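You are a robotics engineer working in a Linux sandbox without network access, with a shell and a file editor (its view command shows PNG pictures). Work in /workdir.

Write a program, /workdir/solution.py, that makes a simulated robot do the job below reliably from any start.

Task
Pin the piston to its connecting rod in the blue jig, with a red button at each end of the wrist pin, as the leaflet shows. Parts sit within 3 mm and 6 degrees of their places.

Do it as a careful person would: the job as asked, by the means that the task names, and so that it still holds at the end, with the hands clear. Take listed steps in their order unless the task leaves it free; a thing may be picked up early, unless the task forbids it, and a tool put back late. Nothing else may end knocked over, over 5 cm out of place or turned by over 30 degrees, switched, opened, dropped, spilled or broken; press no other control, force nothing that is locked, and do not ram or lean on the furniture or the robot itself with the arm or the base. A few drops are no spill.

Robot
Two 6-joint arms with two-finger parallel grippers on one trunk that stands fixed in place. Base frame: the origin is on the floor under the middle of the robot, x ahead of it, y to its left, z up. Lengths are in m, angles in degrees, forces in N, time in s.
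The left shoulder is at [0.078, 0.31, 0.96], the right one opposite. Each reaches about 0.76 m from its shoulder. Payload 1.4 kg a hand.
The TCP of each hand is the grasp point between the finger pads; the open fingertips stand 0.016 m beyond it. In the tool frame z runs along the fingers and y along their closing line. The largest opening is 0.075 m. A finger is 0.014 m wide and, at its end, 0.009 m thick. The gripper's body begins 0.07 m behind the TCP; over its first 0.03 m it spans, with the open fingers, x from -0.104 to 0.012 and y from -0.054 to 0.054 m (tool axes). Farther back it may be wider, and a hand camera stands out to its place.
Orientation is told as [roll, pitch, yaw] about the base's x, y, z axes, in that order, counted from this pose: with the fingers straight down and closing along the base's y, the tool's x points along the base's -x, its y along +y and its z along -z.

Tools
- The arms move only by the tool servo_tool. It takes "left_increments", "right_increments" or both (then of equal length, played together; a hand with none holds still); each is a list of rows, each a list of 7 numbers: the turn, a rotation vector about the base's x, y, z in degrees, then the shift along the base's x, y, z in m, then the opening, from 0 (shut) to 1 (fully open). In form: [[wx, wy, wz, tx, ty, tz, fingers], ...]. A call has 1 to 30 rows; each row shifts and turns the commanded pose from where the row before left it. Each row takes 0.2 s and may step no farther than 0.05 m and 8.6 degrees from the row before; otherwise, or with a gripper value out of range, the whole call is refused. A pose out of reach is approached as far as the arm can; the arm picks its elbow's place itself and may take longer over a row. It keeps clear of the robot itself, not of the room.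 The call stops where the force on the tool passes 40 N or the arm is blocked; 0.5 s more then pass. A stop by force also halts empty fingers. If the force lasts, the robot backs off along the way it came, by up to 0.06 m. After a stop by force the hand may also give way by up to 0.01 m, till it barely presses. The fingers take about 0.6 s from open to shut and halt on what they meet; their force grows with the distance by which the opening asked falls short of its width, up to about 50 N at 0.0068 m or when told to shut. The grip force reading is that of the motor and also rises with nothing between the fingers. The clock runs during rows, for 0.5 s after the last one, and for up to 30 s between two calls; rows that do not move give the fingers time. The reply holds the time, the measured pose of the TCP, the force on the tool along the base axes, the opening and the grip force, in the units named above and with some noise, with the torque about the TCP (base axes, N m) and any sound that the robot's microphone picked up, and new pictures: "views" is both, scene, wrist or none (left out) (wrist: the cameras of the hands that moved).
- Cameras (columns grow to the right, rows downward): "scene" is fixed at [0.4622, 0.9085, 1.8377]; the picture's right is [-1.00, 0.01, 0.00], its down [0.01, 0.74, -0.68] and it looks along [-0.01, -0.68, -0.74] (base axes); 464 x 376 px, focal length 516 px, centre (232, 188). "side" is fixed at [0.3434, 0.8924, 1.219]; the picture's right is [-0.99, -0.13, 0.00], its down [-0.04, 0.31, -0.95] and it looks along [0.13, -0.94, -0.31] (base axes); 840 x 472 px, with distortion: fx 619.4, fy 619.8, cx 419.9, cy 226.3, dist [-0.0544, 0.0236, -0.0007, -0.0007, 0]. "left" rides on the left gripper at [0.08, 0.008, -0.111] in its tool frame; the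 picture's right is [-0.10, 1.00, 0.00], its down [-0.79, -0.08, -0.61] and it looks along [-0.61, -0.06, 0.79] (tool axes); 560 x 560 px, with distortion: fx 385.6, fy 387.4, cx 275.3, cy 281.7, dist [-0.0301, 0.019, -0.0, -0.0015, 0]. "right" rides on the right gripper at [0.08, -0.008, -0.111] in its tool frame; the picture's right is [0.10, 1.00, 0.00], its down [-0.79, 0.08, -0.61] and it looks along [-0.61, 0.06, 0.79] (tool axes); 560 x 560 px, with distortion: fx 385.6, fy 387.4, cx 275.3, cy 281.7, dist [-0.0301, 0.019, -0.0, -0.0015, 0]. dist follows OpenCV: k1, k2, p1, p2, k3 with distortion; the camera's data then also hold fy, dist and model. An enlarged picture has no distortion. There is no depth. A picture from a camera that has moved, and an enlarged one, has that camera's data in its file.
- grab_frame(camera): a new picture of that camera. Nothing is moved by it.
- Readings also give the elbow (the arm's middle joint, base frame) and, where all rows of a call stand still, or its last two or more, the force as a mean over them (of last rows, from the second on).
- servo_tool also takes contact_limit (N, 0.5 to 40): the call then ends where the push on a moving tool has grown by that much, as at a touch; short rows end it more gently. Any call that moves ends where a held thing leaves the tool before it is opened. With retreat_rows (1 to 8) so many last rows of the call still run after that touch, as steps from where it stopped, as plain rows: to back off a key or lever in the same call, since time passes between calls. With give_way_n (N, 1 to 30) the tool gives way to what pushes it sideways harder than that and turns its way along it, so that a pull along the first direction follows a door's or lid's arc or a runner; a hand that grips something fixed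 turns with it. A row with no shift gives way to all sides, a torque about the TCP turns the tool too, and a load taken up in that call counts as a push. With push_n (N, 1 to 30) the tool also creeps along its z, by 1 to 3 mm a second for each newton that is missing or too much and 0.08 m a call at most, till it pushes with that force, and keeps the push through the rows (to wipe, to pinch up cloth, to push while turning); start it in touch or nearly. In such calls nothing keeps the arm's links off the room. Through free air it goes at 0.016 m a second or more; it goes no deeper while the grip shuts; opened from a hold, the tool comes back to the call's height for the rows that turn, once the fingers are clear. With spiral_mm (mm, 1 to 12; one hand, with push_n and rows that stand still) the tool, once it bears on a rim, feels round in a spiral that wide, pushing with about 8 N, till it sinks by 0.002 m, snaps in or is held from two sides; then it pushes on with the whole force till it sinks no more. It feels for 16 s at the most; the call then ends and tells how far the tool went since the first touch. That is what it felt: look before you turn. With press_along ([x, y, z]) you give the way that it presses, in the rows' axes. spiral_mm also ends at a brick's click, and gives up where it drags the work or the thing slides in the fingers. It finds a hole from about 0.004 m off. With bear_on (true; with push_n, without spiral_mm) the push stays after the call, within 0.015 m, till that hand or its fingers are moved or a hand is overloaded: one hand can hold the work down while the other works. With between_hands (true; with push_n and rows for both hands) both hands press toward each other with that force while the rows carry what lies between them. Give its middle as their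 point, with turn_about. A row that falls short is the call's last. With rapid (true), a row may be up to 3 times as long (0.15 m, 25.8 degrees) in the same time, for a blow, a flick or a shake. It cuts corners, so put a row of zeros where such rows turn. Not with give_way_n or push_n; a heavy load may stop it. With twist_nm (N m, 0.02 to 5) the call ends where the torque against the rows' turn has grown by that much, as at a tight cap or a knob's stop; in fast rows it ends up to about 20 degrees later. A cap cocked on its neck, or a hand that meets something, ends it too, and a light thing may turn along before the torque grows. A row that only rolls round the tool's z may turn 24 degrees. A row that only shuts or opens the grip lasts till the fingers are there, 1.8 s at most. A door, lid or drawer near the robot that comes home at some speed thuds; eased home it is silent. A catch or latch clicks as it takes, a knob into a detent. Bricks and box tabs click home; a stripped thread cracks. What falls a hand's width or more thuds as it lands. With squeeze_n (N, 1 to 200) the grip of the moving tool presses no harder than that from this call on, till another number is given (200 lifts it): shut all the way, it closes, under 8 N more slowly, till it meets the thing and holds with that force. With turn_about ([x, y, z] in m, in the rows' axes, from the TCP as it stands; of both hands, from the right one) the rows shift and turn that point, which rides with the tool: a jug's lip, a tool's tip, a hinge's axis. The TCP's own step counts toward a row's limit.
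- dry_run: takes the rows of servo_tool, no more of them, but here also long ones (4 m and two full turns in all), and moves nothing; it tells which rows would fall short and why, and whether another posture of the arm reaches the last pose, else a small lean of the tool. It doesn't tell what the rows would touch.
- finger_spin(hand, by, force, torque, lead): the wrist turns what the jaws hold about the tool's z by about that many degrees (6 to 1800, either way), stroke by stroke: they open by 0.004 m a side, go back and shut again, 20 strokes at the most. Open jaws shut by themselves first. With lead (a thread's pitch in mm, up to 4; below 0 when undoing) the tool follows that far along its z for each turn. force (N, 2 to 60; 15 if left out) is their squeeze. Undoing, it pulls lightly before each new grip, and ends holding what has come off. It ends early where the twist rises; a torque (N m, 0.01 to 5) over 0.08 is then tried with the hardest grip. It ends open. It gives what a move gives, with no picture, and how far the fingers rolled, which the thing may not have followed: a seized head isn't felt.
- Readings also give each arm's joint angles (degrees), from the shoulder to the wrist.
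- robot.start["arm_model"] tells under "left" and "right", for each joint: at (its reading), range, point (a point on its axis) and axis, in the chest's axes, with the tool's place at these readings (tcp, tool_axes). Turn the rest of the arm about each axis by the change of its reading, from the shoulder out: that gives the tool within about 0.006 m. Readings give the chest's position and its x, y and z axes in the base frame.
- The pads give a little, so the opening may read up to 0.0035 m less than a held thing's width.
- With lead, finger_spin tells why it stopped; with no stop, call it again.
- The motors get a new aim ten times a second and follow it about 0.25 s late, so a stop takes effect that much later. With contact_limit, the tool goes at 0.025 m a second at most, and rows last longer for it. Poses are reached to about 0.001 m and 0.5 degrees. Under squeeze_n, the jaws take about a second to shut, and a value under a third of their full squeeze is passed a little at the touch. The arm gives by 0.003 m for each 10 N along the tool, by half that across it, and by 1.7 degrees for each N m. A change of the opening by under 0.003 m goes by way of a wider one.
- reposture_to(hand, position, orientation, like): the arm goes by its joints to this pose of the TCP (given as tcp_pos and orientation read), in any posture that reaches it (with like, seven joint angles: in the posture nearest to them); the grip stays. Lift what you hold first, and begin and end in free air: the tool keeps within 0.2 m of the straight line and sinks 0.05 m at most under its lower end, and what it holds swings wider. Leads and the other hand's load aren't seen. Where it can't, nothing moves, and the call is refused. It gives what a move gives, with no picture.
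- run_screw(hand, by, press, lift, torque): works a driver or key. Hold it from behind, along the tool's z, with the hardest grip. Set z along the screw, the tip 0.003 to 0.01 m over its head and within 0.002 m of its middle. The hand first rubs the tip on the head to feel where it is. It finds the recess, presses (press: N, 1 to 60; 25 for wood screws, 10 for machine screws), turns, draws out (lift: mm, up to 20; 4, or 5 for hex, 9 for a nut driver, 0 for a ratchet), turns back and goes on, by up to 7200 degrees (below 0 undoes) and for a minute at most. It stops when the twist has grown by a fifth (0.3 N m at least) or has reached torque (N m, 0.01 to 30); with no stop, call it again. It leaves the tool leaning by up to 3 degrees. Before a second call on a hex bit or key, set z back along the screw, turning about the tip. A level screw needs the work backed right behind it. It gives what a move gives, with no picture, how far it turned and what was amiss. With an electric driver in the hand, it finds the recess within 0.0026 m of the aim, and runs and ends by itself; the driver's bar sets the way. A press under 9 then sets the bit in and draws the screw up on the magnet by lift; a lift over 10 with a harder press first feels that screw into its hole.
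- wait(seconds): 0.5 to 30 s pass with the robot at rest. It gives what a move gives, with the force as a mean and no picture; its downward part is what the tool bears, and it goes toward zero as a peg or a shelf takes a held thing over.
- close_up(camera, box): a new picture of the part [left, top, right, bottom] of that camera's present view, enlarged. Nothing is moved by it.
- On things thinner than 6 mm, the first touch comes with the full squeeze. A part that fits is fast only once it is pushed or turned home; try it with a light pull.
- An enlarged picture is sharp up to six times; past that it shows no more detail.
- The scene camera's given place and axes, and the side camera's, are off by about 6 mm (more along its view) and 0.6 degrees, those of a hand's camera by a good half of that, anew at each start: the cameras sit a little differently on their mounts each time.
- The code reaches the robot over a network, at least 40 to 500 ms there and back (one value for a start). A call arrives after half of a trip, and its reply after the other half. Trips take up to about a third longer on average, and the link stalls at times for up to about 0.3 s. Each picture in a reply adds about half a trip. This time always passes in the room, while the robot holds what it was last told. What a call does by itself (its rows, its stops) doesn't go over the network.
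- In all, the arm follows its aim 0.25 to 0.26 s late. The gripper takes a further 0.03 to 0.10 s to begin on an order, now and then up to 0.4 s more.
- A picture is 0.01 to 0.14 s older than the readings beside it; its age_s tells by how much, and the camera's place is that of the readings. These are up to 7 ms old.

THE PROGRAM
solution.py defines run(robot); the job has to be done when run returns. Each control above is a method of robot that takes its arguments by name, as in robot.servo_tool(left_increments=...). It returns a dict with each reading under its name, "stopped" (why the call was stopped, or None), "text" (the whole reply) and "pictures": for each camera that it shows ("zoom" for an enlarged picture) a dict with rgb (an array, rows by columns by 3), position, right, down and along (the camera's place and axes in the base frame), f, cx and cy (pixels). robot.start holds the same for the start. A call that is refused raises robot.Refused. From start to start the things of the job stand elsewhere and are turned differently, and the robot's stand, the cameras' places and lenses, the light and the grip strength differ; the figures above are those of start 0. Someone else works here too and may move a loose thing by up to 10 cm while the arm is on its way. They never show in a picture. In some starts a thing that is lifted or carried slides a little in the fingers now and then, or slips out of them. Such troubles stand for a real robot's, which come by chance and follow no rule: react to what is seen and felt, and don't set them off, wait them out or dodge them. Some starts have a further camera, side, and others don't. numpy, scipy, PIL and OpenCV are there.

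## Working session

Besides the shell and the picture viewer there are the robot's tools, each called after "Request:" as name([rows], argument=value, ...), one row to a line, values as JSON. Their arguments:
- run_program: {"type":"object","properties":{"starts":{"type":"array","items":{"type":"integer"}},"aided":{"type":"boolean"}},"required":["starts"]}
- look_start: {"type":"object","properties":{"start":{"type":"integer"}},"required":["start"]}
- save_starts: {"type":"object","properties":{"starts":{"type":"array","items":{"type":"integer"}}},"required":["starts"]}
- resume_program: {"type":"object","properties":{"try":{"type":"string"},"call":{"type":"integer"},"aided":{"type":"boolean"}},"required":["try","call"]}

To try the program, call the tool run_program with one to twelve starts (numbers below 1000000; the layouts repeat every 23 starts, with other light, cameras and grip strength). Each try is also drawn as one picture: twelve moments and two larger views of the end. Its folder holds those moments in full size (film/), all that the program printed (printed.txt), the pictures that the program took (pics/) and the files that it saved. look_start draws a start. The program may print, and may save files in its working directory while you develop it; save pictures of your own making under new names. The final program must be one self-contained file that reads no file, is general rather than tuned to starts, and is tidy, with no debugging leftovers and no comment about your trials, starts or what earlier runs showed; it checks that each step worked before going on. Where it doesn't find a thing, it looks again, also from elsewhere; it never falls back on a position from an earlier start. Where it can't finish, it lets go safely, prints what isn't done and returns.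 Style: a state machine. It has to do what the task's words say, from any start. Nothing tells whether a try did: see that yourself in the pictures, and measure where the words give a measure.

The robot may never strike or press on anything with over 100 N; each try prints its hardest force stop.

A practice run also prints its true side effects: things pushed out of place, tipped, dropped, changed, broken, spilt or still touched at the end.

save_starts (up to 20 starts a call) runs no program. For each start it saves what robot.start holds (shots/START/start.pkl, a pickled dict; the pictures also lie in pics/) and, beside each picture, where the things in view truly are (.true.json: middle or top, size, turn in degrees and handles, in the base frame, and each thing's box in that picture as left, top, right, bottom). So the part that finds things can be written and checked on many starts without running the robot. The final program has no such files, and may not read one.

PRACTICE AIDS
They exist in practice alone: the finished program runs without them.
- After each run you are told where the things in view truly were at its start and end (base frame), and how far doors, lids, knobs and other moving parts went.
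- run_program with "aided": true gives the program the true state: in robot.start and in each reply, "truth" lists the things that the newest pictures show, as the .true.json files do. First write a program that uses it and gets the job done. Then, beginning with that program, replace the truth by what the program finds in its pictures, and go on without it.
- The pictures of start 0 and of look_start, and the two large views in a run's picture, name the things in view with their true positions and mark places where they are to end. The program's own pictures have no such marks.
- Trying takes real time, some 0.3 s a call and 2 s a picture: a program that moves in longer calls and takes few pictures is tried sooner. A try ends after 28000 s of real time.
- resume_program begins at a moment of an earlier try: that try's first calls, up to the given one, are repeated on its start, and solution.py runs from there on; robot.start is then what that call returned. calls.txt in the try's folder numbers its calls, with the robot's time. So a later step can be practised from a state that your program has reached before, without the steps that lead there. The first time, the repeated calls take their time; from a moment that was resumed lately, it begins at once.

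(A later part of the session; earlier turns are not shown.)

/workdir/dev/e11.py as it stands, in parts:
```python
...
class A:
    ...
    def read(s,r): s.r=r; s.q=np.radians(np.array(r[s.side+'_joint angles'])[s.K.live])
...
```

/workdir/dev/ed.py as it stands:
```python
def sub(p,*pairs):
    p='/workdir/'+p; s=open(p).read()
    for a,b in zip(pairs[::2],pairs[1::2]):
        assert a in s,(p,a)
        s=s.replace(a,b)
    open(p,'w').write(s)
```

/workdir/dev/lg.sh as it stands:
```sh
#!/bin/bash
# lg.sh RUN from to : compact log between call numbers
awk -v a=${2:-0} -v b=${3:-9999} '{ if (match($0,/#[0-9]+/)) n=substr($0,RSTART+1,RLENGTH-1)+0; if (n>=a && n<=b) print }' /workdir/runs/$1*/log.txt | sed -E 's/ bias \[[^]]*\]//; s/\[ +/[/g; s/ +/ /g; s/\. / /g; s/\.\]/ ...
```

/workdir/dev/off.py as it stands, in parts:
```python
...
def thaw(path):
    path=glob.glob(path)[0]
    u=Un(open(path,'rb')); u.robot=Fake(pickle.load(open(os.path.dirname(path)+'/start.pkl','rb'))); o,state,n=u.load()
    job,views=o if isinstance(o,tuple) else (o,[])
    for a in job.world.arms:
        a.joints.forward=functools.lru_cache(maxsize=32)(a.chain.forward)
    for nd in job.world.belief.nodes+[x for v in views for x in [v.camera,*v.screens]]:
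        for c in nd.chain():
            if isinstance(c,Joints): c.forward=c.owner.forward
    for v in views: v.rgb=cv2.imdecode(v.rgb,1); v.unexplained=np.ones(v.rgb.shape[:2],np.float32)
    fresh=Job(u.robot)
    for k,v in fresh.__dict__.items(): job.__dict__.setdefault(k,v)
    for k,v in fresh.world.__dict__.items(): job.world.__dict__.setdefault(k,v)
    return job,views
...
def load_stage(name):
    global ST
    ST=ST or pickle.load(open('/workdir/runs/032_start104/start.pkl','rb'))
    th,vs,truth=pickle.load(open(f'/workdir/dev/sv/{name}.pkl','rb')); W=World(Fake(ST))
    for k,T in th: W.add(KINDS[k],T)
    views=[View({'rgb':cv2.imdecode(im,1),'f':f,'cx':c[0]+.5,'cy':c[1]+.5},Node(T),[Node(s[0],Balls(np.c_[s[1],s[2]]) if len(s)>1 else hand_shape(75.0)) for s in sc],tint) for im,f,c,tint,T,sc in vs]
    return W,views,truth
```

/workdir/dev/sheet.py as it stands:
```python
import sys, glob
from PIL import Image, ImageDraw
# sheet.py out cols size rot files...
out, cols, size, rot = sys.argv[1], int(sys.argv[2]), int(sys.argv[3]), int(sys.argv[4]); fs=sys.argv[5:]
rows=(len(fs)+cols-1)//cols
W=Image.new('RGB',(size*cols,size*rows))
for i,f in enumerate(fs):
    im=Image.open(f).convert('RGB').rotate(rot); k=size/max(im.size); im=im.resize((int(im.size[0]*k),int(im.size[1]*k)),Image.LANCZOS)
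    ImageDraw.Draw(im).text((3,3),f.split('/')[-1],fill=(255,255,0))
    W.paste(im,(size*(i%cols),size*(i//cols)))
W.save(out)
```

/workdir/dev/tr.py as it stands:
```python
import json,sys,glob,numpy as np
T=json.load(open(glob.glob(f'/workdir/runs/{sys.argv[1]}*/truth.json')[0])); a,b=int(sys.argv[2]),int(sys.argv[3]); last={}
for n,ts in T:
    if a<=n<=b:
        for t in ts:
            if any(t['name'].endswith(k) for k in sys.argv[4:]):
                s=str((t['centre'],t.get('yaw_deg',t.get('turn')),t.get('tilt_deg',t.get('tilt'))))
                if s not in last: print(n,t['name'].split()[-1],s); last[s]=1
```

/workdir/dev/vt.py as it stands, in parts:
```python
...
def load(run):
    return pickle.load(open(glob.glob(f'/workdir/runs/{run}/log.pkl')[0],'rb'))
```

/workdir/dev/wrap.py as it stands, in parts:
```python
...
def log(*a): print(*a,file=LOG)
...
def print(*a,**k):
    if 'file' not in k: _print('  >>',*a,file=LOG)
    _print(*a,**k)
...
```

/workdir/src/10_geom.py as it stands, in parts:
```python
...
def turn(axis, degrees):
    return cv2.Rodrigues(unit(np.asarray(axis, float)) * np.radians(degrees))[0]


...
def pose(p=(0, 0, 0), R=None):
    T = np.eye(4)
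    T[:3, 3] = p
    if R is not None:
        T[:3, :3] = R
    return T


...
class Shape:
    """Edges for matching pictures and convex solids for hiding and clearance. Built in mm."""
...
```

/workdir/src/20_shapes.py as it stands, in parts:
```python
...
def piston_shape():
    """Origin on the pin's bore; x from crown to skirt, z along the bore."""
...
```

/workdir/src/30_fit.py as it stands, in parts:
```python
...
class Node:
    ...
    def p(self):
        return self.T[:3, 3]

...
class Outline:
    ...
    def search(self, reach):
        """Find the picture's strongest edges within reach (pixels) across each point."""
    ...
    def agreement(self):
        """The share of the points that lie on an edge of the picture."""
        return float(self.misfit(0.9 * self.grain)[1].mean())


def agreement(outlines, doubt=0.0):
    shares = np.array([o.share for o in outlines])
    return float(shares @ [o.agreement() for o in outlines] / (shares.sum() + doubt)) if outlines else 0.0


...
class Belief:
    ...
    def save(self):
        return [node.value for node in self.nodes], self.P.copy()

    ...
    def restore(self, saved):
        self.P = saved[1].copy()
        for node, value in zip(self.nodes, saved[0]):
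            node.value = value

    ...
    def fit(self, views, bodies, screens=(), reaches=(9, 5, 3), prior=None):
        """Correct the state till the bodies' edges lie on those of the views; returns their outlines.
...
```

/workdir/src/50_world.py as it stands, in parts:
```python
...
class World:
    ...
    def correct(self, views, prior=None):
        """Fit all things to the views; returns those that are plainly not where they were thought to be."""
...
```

View /workdir/pics/a.png

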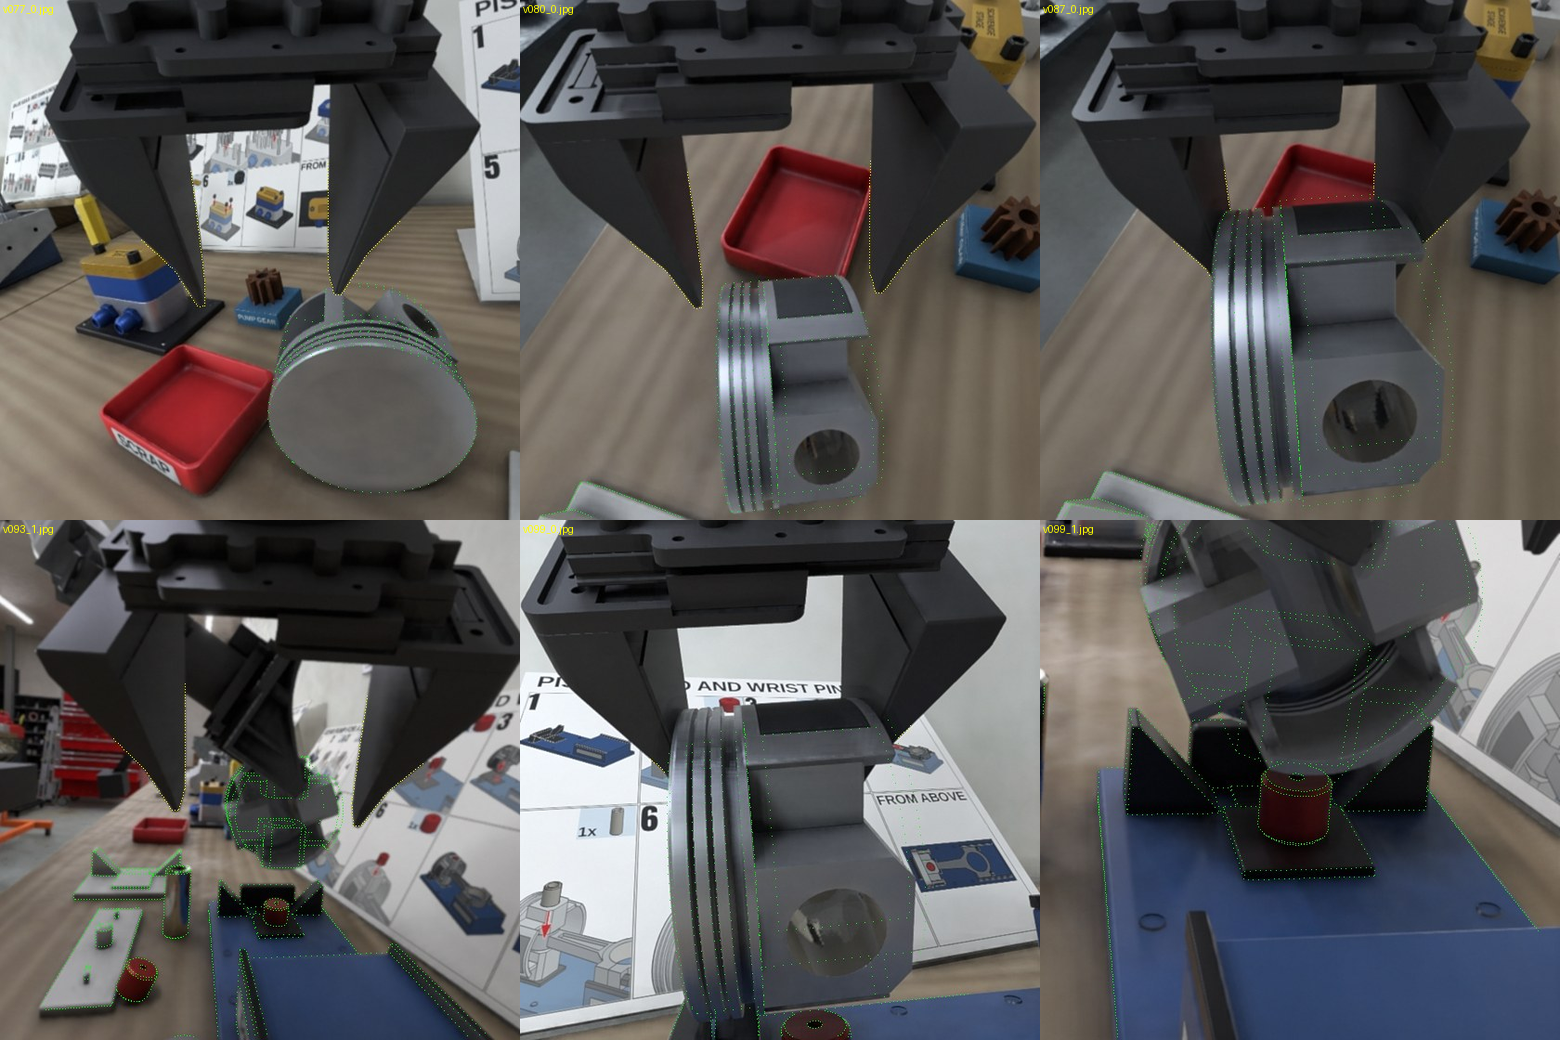

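```bash
cd /workdir && cat > dev/x5.py <<'E'
exec(open('/workdir/dev/off.py').read())
import re
# piston quality, right and rolled, with full and dashed rings
def dashed(k):
    old=Shape.line
    def line(s,points,normals,closed=True):
        old(s,points,normals,closed)
        if len(points)==72: s.edge_list[-1]=s.edge_list[-1][::k]
        return s
    Shape.line=line; S=piston_shape(); Shape.line=old; return S
SH={k:dashed(k) for k in (1,3,6)}
for run in sys.argv[1:]:
    d=glob.glob(f'/workdir/runs/{run}*')[0]; st=None; picks={}
    for l in open(d+'/log.txt'):
        m=re.match(r'== (\w+) #(\d+) t=(\d+) cpu=(\d+) step (\d)',l)
        if m: st,sp=m[1],int(m[5])
        elif l.startswith('  look') and sp==1 and st in('fetch','enter','carry'): picks[st]=int(re.search(r'#(\d+)',l)[1])
    for st,n in picks.items():
        J,views=thaw(f'{d}/lk_{n:03d}.pkl'); W=J.world; W.correct(views); p=J.part; s0=W.belief.save(); out=''
        for k,S in SH.items():
            p.shape=S; qs=[]
            for roll in (0,20,70):
                W.belief.restore(s0); p.value=p.value@pose(R=turn(X,roll))
                qs.append(agreement(W.belief.fit(views,[p],W.things,reaches=(5,3))))
            out+=f' | {k}: '+' '.join(f'{q:.2f}' for q in qs)
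        print(run,st,n,out,flush=True)
E
export OMP_NUM_THREADS=1; (timeout 500 python3 dev/x5.py 037_start162 037_start164 037_start168 037_start169 037_start171 037_start172 > /tmp/a.txt &  timeout 500 python3 dev/x5.py 037_start173 037_start174 037_start175 037_start176 037_start179 037_start180 > /tmp/b.txt; wait); cat /tmp/a.txt /tmp/b.txt | cut -c10-
```

```text
Traceback (most recent call last):
  File "/workdir/dev/x5.py", line 19, in <module>
    J,views=thaw(f'{d}/lk_{n:03d}.pkl'); W=J.world; W.correct(views); p=J.part; s0=W.belief.save(); out=''
            ~~~~^^^^^^^^^^^^^^^^^^^^^^^
  File "<string>", line 12, in thaw
IndexError: list index out of range
Traceback (most recent call last):
  File "/workdir/dev/x5.py", line 19, in <module>
    J,views=thaw(f'{d}/lk_{n:03d}.pkl'); W=J.world; W.correct(views); p=J.part; s0=W.belief.save(); out=''
            ~~~~^^^^^^^^^^^^^^^^^^^^^^^
  File "<string>", line 12, in thaw
IndexError: list index out of range
```

```bash
cd /workdir && ls runs/037_start162 | sed -E 's/[0-9]+/N/g' | sort | uniq -c; ls runs/037_start162/lk* | tr '\n' ' ' | sed 's#runs/037_start162/##g'; echo; ls runs/037_start169/lk* | wc -l; du -sh runs/037_start162 runs/036_start143; ls runs/036_start143/lk* | wc -l
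```

```text
      1 calls.txt
     33 cp_N.pkl
      1 film.png
      1 log.txt
      1 moves.txt
      1 printed.txt
      1 solution.py
      1 truth.json
    151 vN_N.jpg
     10 vN_Ns.jpg

0
70M	runs/037_start162
184M	runs/036_start143
40ls: cannot access 'runs/037_start162/lk*': No such file or directory
ls: cannot access 'runs/037_start169/lk*': No such file or directory
```

```bash
cd /workdir && for d in runs/03[3-6]*; do echo $d $(du -sm $d | cut -f1)M $(ls $d/start.pkl 2>/dev/null | wc -l) $(ls $d/lk* 2>/dev/null | wc -l) $(grep -c "^  look" $d/log.txt) $(ls $d/lk* 2>/dev/null | sed -E 's/.*lk_([0-9]+).pkl/\1/' | sed -n '1p;$p' | tr '\n' ' '); done; ls -la runs/037_start162 | head -8; ls dev | tr '\n' ' '; ls shots | wc -l
```

```text
runs/033_start110 11M 1 0 0
runs/033_start111 11M 1 0 0
runs/033_start112 11M 1 0 0
runs/033_start113 11M 1 0 0
runs/033_start114 11M 1 0 0
runs/034_start119 260M 0 67 99 042 412
runs/034_start124 166M 0 38 65 042 260
runs/034_start132 181M 0 46 65 041 234
runs/034_start137 187M 0 48 68 041 255
runs/035_start138 2M 0 0 0
runs/035_start140 2M 0 0 0
runs/035_start143 2M 0 0 0
runs/035_start144 2M 0 0 0
runs/035_start150 2M 0 0 0
runs/035_start154 2M 0 0 0
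runs/036_start138 131M 0 21 84 111 304
runs/036_start140 152M 0 26 103 042 362
runs/036_start143 184M 0 40 93 042 372
runs/036_start144 159M 0 20 162 043 543
runs/036_start150 40M 0 4 11 075 083
runs/036_start154 130M 0 24 79 042 286
total 70904
drwxr-xr-x  2 agent agent    4096 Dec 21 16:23 .
drwxr-xr-x 91 agent agent    4096 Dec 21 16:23 ..
-rw-r--r--  1 agent agent    8261 Jan  1  1970 calls.txt
-rw-r--r--  1 agent agent   38680 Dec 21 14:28 cp_0.pkl
-rw-r--r--  1 agent agent 1952708 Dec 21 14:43 cp_104.pkl
-rw-r--r--  1 agent agent 1952734 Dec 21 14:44 cp_116.pkl
-rw-r--r--  1 agent agent 1952738 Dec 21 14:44 cp_117.pkl
a1.py a2.py base.py big_100.pkl big_101.pkl big_102.pkl big_103.pkl big_92.pkl big_93.pkl big_94.pkl big_95.pkl big_96.pkl big_97.pkl big_98.pkl big_99.pkl cal_100.pkl cal_101.pkl cal_102.pkl cal_103.pkl cal_92.pkl cal_93.pkl cal_94.pkl cal_95.pkl cal_96.pkl cal_97.pkl cal_98.pkl cal_99.pkl calib.pkl det_92.pkl det_93.pkl det_94.pkl dims.json e1.py e10.py e11.py e12.py e2.py e3.py e4.py e5.py e6.py e7.py e8.py e9.py ed.py fd.py hands.pkl items_button.pkl items_pin.pkl jump.py keep.pkl kin.py lg.sh look.py mk.sh off.py old_fit.py opt.json plot.py pm.py q1.py s1.py s2.py sc1.py sheet.py start0_model.pkl sv t1.py t10.py t11.py t12.py t13.py t14.py t15.py t16.py t17.py t18.py t19.py t2.py t20.py t21.py t3.py t4.py t5.py t6.py t7.py t8.py t9.py tr.py true_100.pkl true_101.pkl true_102.pkl true_92.pkl true_93.pkl true_94.pkl true_95.pkl true_96.pkl true_97.pkl true_98.pkl true_99.pkl u1.py u10.py u11.py u12.py u13.py u14.py u15.py u16.py u17.py u18.py u19.py u2.py u3.py u4.py u5.py u6.py u7.py u8.py u9.py v.py vt.py w1.py w2.py w3.py w4.py world_100.pkl world_101.pkl world_102.pkl world_103.pkl world_104.pkl world_105.pkl world_106.pkl world_107.pkl world_108.pkl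 world_109.pkl world_110.pkl world_111.pkl world_112.pkl world_113.pkl world_114.pkl world_92.pkl world_93.pkl world_94.pkl world_95.pkl world_96.pkl world_97.pkl world_98.pkl world_99.pkl wrap.py x1.py x2.py x3.py x4.py x5.py 26
```

```bash
cd /workdir && ls runs/*/start.pkl | tr '\n' ' '; ls runs/01[45]*/log.pkl | wc -l; ls runs/*/sv_*.pkl | wc -l; ls dev/sv | wc -l; cp runs/033_start110/start.pkl dev/start.pkl; python3 - <<'E'
import sys; sys.path.insert(0,'dev')
from ed import sub
sub('dev/off.py',"pickle.load(open(os.path.dirname(path)+'/start.pkl','rb'))","pickle.load(open((glob.glob(os.path.dirname(path)+'/start.pkl')+['/workdir/dev/start.pkl'])[0],'rb'))",
"'/workdir/runs/032_start104/start.pkl'","'/workdir/dev/start.pkl'")
sub('dev/x5.py',"elif l.startswith('  look') and sp==1 and st in('fetch','enter','carry'):","elif l.startswith('  look') and sp==1 and st in('fetch','enter','carry') and os.path.exists(d+'/lk_%03d.pkl'%int(re.search(r'#(\\d+)',l)[1])):")
E
export OMP_NUM_THREADS=1; (timeout 500 python3 dev/x5.py 034_start119 034_start124 034_start132 034_start137  > /tmp/a.txt &  timeout 500 python3 dev/x5.py 036_start138 036_start140 036_start143 036_start144 036_start154 > /tmp/b.txt; wait); cat /tmp/a.txt /tmp/b.txt | cut -c10-
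```

```text
runs/016_start100/start.pkl runs/016_start99/start.pkl runs/017_start99/start.pkl runs/018_start99/start.pkl runs/019_start99/start.pkl runs/020_start99/start.pkl runs/021_start99/start.pkl runs/022_start99/start.pkl runs/023_start99/start.pkl runs/024_start100/start.pkl runs/024_start95/start.pkl runs/024_start96/start.pkl runs/024_start99/start.pkl runs/025_start99/start.pkl runs/026_start99/start.pkl runs/027_start99/start.pkl runs/028_start99/start.pkl runs/029_start99/start.pkl runs/030_start99/start.pkl runs/031_start99/start.pkl runs/032_start104/start.pkl runs/032_start105/start.pkl runs/032_start106/start.pkl runs/032_start107/start.pkl runs/032_start108/start.pkl runs/032_start109/start.pkl runs/033_start110/start.pkl runs/033_start111/start.pkl runs/033_start112/start.pkl runs/033_start113/start.pkl runs/033_start114/start.pkl 12
23
34
119 fetch 248  | 1: 0.79 0.61 0.60 | 3: 0.77 0.52 0.53 | 6: 0.75 0.51 0.50
119 carry 251  | 1: 0.78 0.61 0.59 | 3: 0.76 0.54 0.53 | 6: 0.75 0.51 0.50
119 enter 278  | 1: 0.79 0.58 0.53 | 3: 0.79 0.52 0.45 | 6: 0.78 0.49 0.43
124 fetch 91  | 1: 0.81 0.65 0.55 | 3: 0.81 0.60 0.46 | 6: 0.81 0.57 0.43
124 carry 95  | 1: 0.81 0.65 0.56 | 3: 0.80 0.59 0.47 | 6: 0.79 0.57 0.43
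124 enter 120  | 1: 0.81 0.59 0.54 | 3: 0.80 0.54 0.45 | 6: 0.80 0.51 0.41
132 fetch 85  | 1: 0.74 0.59 0.53 | 3: 0.73 0.49 0.45 | 6: 0.72 0.49 0.40
132 carry 89  | 1: 0.75 0.55 0.51 | 3: 0.74 0.48 0.43 | 6: 0.73 0.47 0.40
132 enter 106  | 1: 0.76 0.56 0.49 | 3: 0.74 0.52 0.45 | 6: 0.75 0.51 0.43
137 fetch 90  | 1: 0.78 0.49 0.43 | 3: 0.77 0.43 0.37 | 6: 0.75 0.44 0.35
137 carry 93  | 1: 0.77 0.47 0.41 | 3: 0.75 0.40 0.33 | 6: 0.74 0.38 0.32
137 enter 120  | 1: 0.79 0.48 0.42 | 3: 0.79 0.42 0.38 | 6: 0.79 0.42 0.36
138 fetch 115  | 1: 0.81 0.64 0.58 | 3: 0.80 0.57 0.49 | 6: 0.80 0.56 0.48
140 fetch 208  | 1: 0.80 0.62 0.56 | 3: 0.80 0.54 0.46 | 6: 0.79 0.52 0.42
140 carry 94  | 1: 0.80 0.63 0.53 | 3: 0.79 0.56 0.42 | 6: 0.80 0.54 0.41
143 fetch 161  | 1: 0.76 0.59 0.54 | 3: 0.73 0.53 0.47 | 6: 0.73 0.50 0.43
143 carry 164  | 1: 0.75 0.60 0.56 | 3: 0.72 0.52 0.46 | 6: 0.71 0.50 0.43
```

```bash
cd /workdir && W=135 dev/lg.sh 037_start169 200 570 | grep -E "look|==" | sed -E 's/ look #([0-9]+) .*pis([0-9.]+)\/.*/\1:\2/; s/== ([a-z_]+).*/\n\1/' | tr '\n' ' ' | cut -c1-1800; echo; echo; grep -E "^==|>>|!!|TEXT|LOST|route" runs/037_start176/log.txt | sed -E 's/ err \[.*//' | cut -c1-190 | sed -n '12,34p'; python3 dev/tr.py 037_start176 0 260 piston tray
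```

```text
 carry 201:0.65  park 209:0.67 212:0.64 218:0.60  fetch 222:0.61 224:0.60 226:0.61  carry 229:0.62  present 238:0.35 240:0.21 243:0.33 246:0.34  enter 249:0.33 252:0.35 255:0.31 259:0.36 262:0.35 265:0.36 268:0.35 271:0.31 274:0.37 277:0.40 280:0.39  lower 283:0.39 286:0.40 290:0.37 293:0.39 296:0.36  recover  carry 300:0.65  present 304:0.35 306:0.24 310:0.27 313:0.29  enter 316:0.29 319:0.23 322:0.27 325:0.23 328:0.27 331:0.28 334:0.32 337:0.25 340:0.27 343:0.22 346:0.30 349:0.22 352:0.32 355:0.32 358:0.23 361:0.30 364:0.21 367:0.30 370:0.32 373:0.30 376:0.31 379:0.28 382:0.28 385:0.30 388:0.27  recover  carry 393:0.65  present 397:0.35 399:0.26 402:0.27  enter 405:0.30 408:0.33 411:0.27 416:0.38 419:0.40 422:0.39 425:0.37 428:0.38 431:0.36 434:0.39 437:0.34 440:0.39 443:0.39 446:0.39  lower 449:0.37 452:0.37 455:0.36 458:0.37 462:0.30  recover  put_back  survey  choose  fetch 513:0.81 515:0.81 517:0.80  carry 520:0.79  park 523:0.77 525:0.79 531:0.79  fetch 534:0.77 536:0.78 538:0.77  carry 541:0.77  present 548:0.71 550:0.77 554:0.76  enter 557:0.76 560:0.77 563:0.77  lower 566:0.77  check 


== fetch #89 t=328 cpu=98 step 1
  route 3.9s l w38 (0.40 0.26 lean 32 to -38)->(0.58 0.20 lean 30 to 30) | l w57 (0.59 0.21 lean 40 to -60)->(0.56 0.04 lean 40 to 0)
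== carry #100 t=375 cpu=104 step 1
  route 1.7s l w37 (0.40 0.26 lean 32 to -39)->(0.58 0.20 lean 34 to 30) | l w57 (0.59 0.21 lean 40 to -60)->(0.56 0.04 lean 40 to 0)
== park #101 t=375 cpu=106 step 1
   !! 103 stopped in row 23 (left hand): the held thing left the tool; the commanded pose is now the measured one None
   TEXT 103 stopped in row 23 (left hand): the held thing left the tool; the commanded pose is now the measured one
  >> Setback: the left arm was stopped: stopped in row 23 (left hand): the held thing left the tool; the commanded pose is now the measured one.
== recover #103 t=388 cpu=106 step 1
== survey #104 t=390 cpu=107 step 1
== choose #140 t=538 cpu=137 step 1
== fetch #140 t=538 cpu=137 step 1
  route 1.4s l w57 (0.48 0.33 lean 25 to -89)->(0.35 0.28 lean 50 to 90 back) | l w57 (0.35 0.28 lean 40 to -90)->(0.56 0.04 lean 40 to 0)
== carry #149 t=603 cpu=140 step 1
  route 2.8s l w57 (0.49 0.33 lean 25 to -89)->(0.35 0.28 lean 50 to 90 back) | l w57 (0.35 0.28 lean 30 to -90)->(0.56 0.04 lean 30 to 0)
== park #150 t=603 cpu=142 step 1
== fetch #162 t=650 cpu=144 step 1
  route 1.3s l w57 (0.35 0.28 lean 40 to -88)->(0.56 0.04 lean 40 to 0)
== carry #175 t=705 cpu=149 step 1
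  route 1.8s l w57 (0.35 0.28 lean 40 to -87)->(0.56 0.04 lean 40 to 1)
== present #176 t=705 cpu=150 step 1
== enter #189 t=752 cpu=155 step 1
== lower #207 t=785 cpu=160 step 1
7 piston ([0.414, 0.244, 0.78], None, 2)
7 tray ([0.425, 0.38, 0.744], None, 0)
101 piston ([0.409, 0.245, 0.826], None, 2)
111 piston ([0.487, 0.303, 0.781], None, 75)
111 tray ([0.416, 0.408, 0.744], None, 0)
150 piston ([0.488, 0.303, 0.828], None, 75)
154 piston ([0.354, 0.275, 0.833], None, 1)
156 piston ([0.356, 0.276, 0.796], None, 1)
162 piston ([0.352, 0.276, 0.78], None, 2)
176 piston ([0.352, 0.276, 0.829], None, 1)
183 piston ([0.561, 0.032, 0.854], None, 0)
188 piston ([0.564, 0.031, 0.823], None, 0)
189 piston ([0.564, 0.031, 0.824], None, 0)
191 piston ([0.565, 0.03, 0.82], None, 1)
194 piston ([0.566, 0.031, 0.819], None, 1)
197 piston ([0.565, 0.033, 0.817], None, 0)
200 piston ([0.564, 0.03, 0.818], None, 0)
203 piston ([0.566, 0.03, 0.819], None, 0)
206 piston ([0.566, 0.034, 0.806], None, 2)
209 piston ([0.564, 0.034, 0.795], None, 0)
```

```bash
cd /workdir && W=160 dev/lg.sh 037_start176 89 104; python3 dev/sheet.py pics/a.png 3 520 0 $(ls runs/037_start176/v{09[4-9],10[01]}_0.jpg 2>/dev/null | tail -3); grep -h "route.*w3[678] " runs/03[467]*/log.txt | wc -l; for r in runs/03[467]*; do echo $r $(awk '/^== /{st=$2} /^  route/ && st=="carry"{print $4}' $r/log.txt | tr '\n' ' ') $(grep -c "left the tool" $r/log.txt); done
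```

```text
 look #89 1.3s jig0.80/0.9 but0.82/2.0 err [-2.5 4.2 -0.1]
 offset depth 0.3 (mouth 9) aside [-0.5 -0.4 0 ] tilt 0.4
== choose #89 t=328 cpu=98 step 1
== fetch #89 t=328 cpu=98 step 1
 route 3.9s l w38 (0.40 0.26 lean 32 to -38)->(0.58 0.20 lean 30 to 30) | l w57 (0.59 0.21 lean 40 to -60)->(0.56 0.04 lean 40 to 0)
 way l 0.4s to (0.39 0.27 lean 32 to -38) n3 lack 0
 move #92 l want [-168.7 227.8 56.8] left [-2.7 1 -3.3] 0.7d F [0.2 0.2 0.5] w53.8
 look #93 0.7s jig0.81/0.7 str0.68/1.0 rod0.78/0.4 pis0.76/1.0 cra0.70/0.4 but0.78/0.5 but0.75/1.0 pin0.76/0.2 err [-2.5 2.4 -0.9]
 move #94 l want [3.6 -5.3 -36.1] left [0.2 -0.1 0.2] 0.2d F [1.2 0 -1.1] w53.8
 look #95 0.7s jig0.83/0.4 str0.70/1.0 rod0.79/0.4 pis0.75/0.9 cra0.68/0.4 but0.78/0.4 but0.74/1.0 pin0.75/0.1 err [-2.3 2.4 -0.6]
 move #96 l want [4.4 -4.1 -17.4] left [0.2 0.7 -0.4] 0.2d F [0.2 -0.6 -0.7] w53.8
 look #97 0.7s jig0.82/0.3 str0.68/1.0 rod0.80/0.4 pis0.76/0.9 cra0.68/0.4 but0.79/0.4 but0.75/1.0 err [-2.6 2.6 -0.3]
 move #100 l want [0 0 50] left [0.2 1.7 3 ] 0.4d F [-2.9 0.5 -5.7] w37.4
== carry #100 t=375 cpu=104 step 1
 look #101 0.7s jig0.84/0.4 str0.70/1.0 rod0.77/0.4 pis0.75/0.9 cra0.69/0.4 but0.75/1.0 pin0.75/0.2 err [-2.1 1.8 -1.3]
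 route 1.7s l w37 (0.40 0.26 lean 32 to -39)->(0.58 0.20 lean 34 to 30) | l w57 (0.59 0.21 lean 40 to -60)->(0.56 0.04 lean 40 to 0)
== park #101 t=375 cpu=106 step 1
 way l 0.3s to (0.58 0.20 lean 34 to 30) n3 lack 1
 !! 103 stopped in row 23 (left hand): the held thing left the tool; the commanded pose is now the measured one None
 TEXT 103 stopped in row 23 (left hand): the held thing left the tool; the commanded pose is now the measured one
 move #103 l want [180 -53 5.8] left [40.1 -23.9 -39.5] 22.8d F [3.1 -1.2 0.7] w0.2
 >> Setback: the left arm was stopped: stopped in row 23 (left hand): the held thing left the tool; the commanded pose is now the measured one.
== recover #103 t=388 cpu=106 step 1
 offset depth 90.4 (mouth 18) aside [-198.4 -3.8 0 ] tilt 82.7
== survey #104 t=390 cpu=107 step 1
 way l 0.1s to (0.24 0.33 lean 12 to 0) n1 lack 0
16
runs/034_start119 w22 w56 w56 w56 w57 w51 w22 3
runs/034_start124 w22 w57 w52 w22 w22 0
runs/034_start132 w22 w56 w52 w22 w22 0
runs/034_start137 w22 w37 w25 w22 w22 0
runs/036_start138 w21 w57 w57 w25 w51 w22 w22 0
runs/036_start140 w21 w57 w57 w57 w52 w22 w22 0
runs/036_start143 w22 w38 w56 w51 w22 w22 w22 w22 3
runs/036_start144 w21 w57 w57 w57 w25 w22 w22 w22 w21 0
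runs/036_start150 w22 0
runs/036_start154 w22 w57 w51 w22 w22 w22 0
runs/037_start162 w22 w57 w57 w25 w51 w22 w21 0
runs/037_start164 w22 w57 w57 w25 0
runs/037_start168 w22 w57 w51 w22 w22 0
runs/037_start169 w22 w59 w59 w58 w58 w58 w57 w57 w25 w22 w22 0
runs/037_start171 w22 w38 w56 w25 w22 w21 0
runs/037_start172 w22 w38 w25 w25 w22 w22 0
runs/037_start173 w22 w57 w57 w51 w23 w22 0
runs/037_start174 w22 w38 w57 w25 w22 w22 0
runs/037_start175 w22 w56 w52 w22 w22 0
runs/037_start176 w21 w37 w57 w57 w25 w22 w21 3
runs/037_start179 w22 w57 w51 w22 w22 0
runs/037_start180 w21 w38 w23 w22 w21 0
```

View /workdir/pics/a.png

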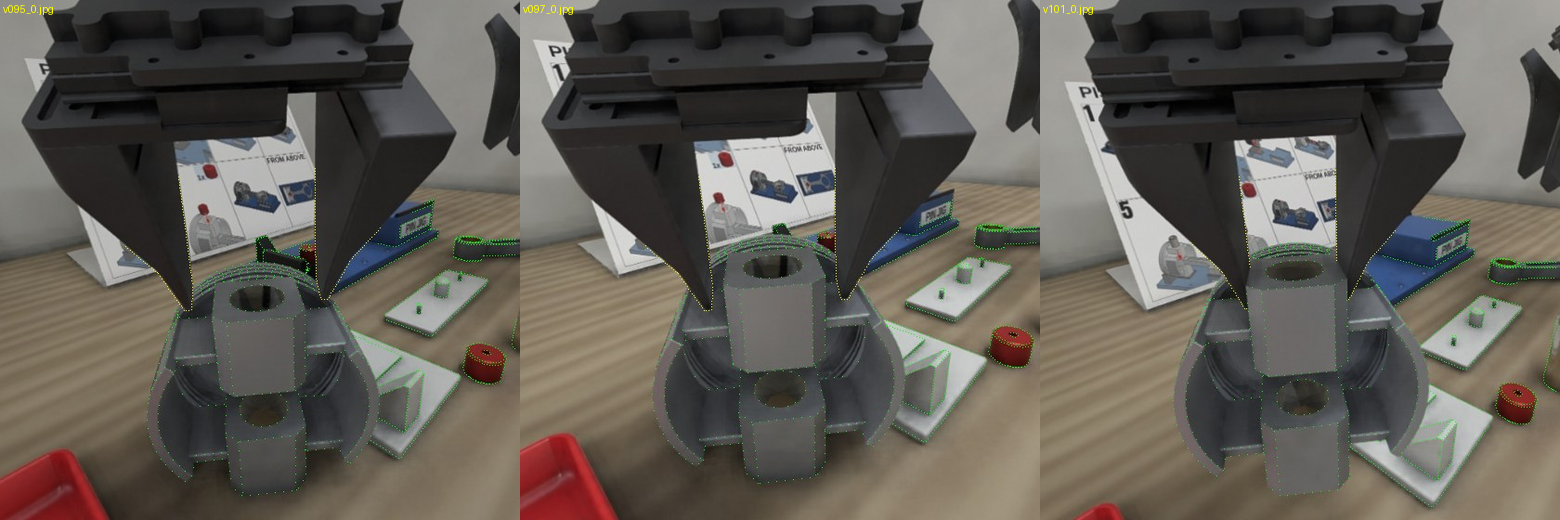

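```bash
cd /workdir && for r in 034_start119 036_start143; do grep -B7 -A1 "!!.*left the tool" runs/$r/log.txt | sed -E 's/ bias \[[^]]*\]//' | cut -c1-170; echo; done; W=150 dev/lg.sh 037_start174 0 400 | grep -B6 -A2 "LOST"; grep -c . runs/037_start176/calls.txt; sed -n 99,105p runs/037_start176/calls.txt
```

```text
  look #351 0.5s jig0.74/0.1 str0.58/0.9 pin0.67/1.0  err [-16.5  -4.1  -1.6]
  move #352 l want [ -0.2  -7.4 -29.7] left [ 0.8 -0.8 -0.5] 0.3d F [ 0.2 -0.1 -0.2] w38.7
  look #353 0.5s jig0.76/0.1 str0.55/1.0 pin0.68/1.0  err [-16.1  -4.2  -2.3]
  move #354 l want [ -1.3  -5.3 -18.3] left [ 1.2 -0.2 -0.5] 0.1d F [-1.7  1.   0. ] w38.7
  look #355 0.5s str0.52/1.0 pin0.68/1.0  err [-16.9  -5.3  -2.5]
  move #356 l want [-0.5 -2.9 -1.6] left [ 0.3 -0.3  0.3] 0.2d F [-1.3 -0.2 -0.6] w38.7
  look #357 0.6s str0.52/1.0 pin0.70/1.0  err [-17.2  -5.9  -2.9]
   !! 359 stopped in row 16 (left hand): the held thing left the tool; the commanded pose is now the measured one None
   TEXT 359 stopped in row 16 (left hand): the held thing left the tool; the commanded pose is now the measured one

  way l 0.6s to (0.45 0.34 lean 20 to 137 back) n5 lack 5
  move #86 l want [-94.8 259.1   8.9] left [ 0.9  0.  -3.8] 0.3d F [-4.3  0.6 -0.3] w53.6
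  look #87 0.4s str0.85/0.1 pis0.79/0.9 cra0.56/0.5  err [-15.4   3.5  -1.1]
  move #88 l want [ -7.9   5.7 -35.1] left [ 1.  -0.5  0.2] 0.2d F [ 0.2 -0.9 -1. ] w53.6
  look #89 0.4s pis0.80/0.9 cra0.68/0.3  err [-16.1   2.8  -1. ]
  move #90 l want [ -3.2   2.4 -17.1] left [ 1.2  0.  -1.6] 0.1d F [-0.9 -0.5 -0.8] w53.6
  look #91 0.5s pis0.80/0.9 cra0.71/0.2  err [-16.5   2.7  -1. ]
   !! 93 stopped in row 15 (left hand): the held thing left the tool; the commanded pose is now the measured one None
   TEXT 93 stopped in row 15 (left hand): the held thing left the tool; the commanded pose is now the measured one

 offset depth -0.3 (mouth 18) aside [-0.3 -1 0 ] tilt 0.4
== choose #145 t=517 cpu=141 step 2
== fetch #145 t=517 cpu=141 step 2
 route 0.6s r w25 (0.43 -0.25 lean 20 to -43)->(0.51 -0.07 lean 20 to 90)
 way r 0.5s to (0.43 -0.24 lean 20 to -43) n3 lack 0
 move #148 r want [-27.3 -72.4 -95.7] left [-0.5 -0.5 2.3] 0.7d F [-0.2 0 -0.4] w40.9
 look #149 2.8s jig0.77/0.1 rod0.08/0.7 LOST ['rod'] err [21 65.3 -1.8]
 >> Setback: the rod is not where it was expected.
== recover #149 t=535 cpu=145 step 2
378
99 368.0 s servo_tool
100 374.8 s servo_tool
101 375.0 s grab_frame
102 382.3 s servo_tool
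103 387.6 s servo_tool
104 390.0 s servo_tool
105 394.5 s servo_tool
```

```bash
cd /workdir; ls; wc -l src/*; cat dev/mk.sh; ls runs | tail -20
```

```text
__pycache__
dev
pics
runs
shots
solution.py
src
start0
  220 src/10_geom.py
   94 src/20_shapes.py
  364 src/30_fit.py
  134 src/35_find.py
   80 src/40_kin.py
  179 src/45_arm.py
  313 src/50_world.py
  242 src/60_plan.py
  423 src/70_job.py
 2049 total
#!/bin/bash
# mk.sh 'json options'  -> dev build;  mk.sh final -> clean build
cd /workdir
if [ "$1" = final ]; then cat src/[0-9]*.py > solution.py; else (cat src/[0-9]*.py; echo; echo "OPTIONS=${1:-{\}}"; cat dev/wrap.py) > solution.py; fi
python3 -m py_compile solution.py && echo built $(wc -l < solution.py) $1
035_start150
035_start154
036_start138
036_start140
036_start143
036_start144
036_start150
036_start154
037_start162
037_start164
037_start168
037_start169
037_start171
037_start172
037_start173
037_start174
037_start175
037_start176
037_start179
037_start180
```

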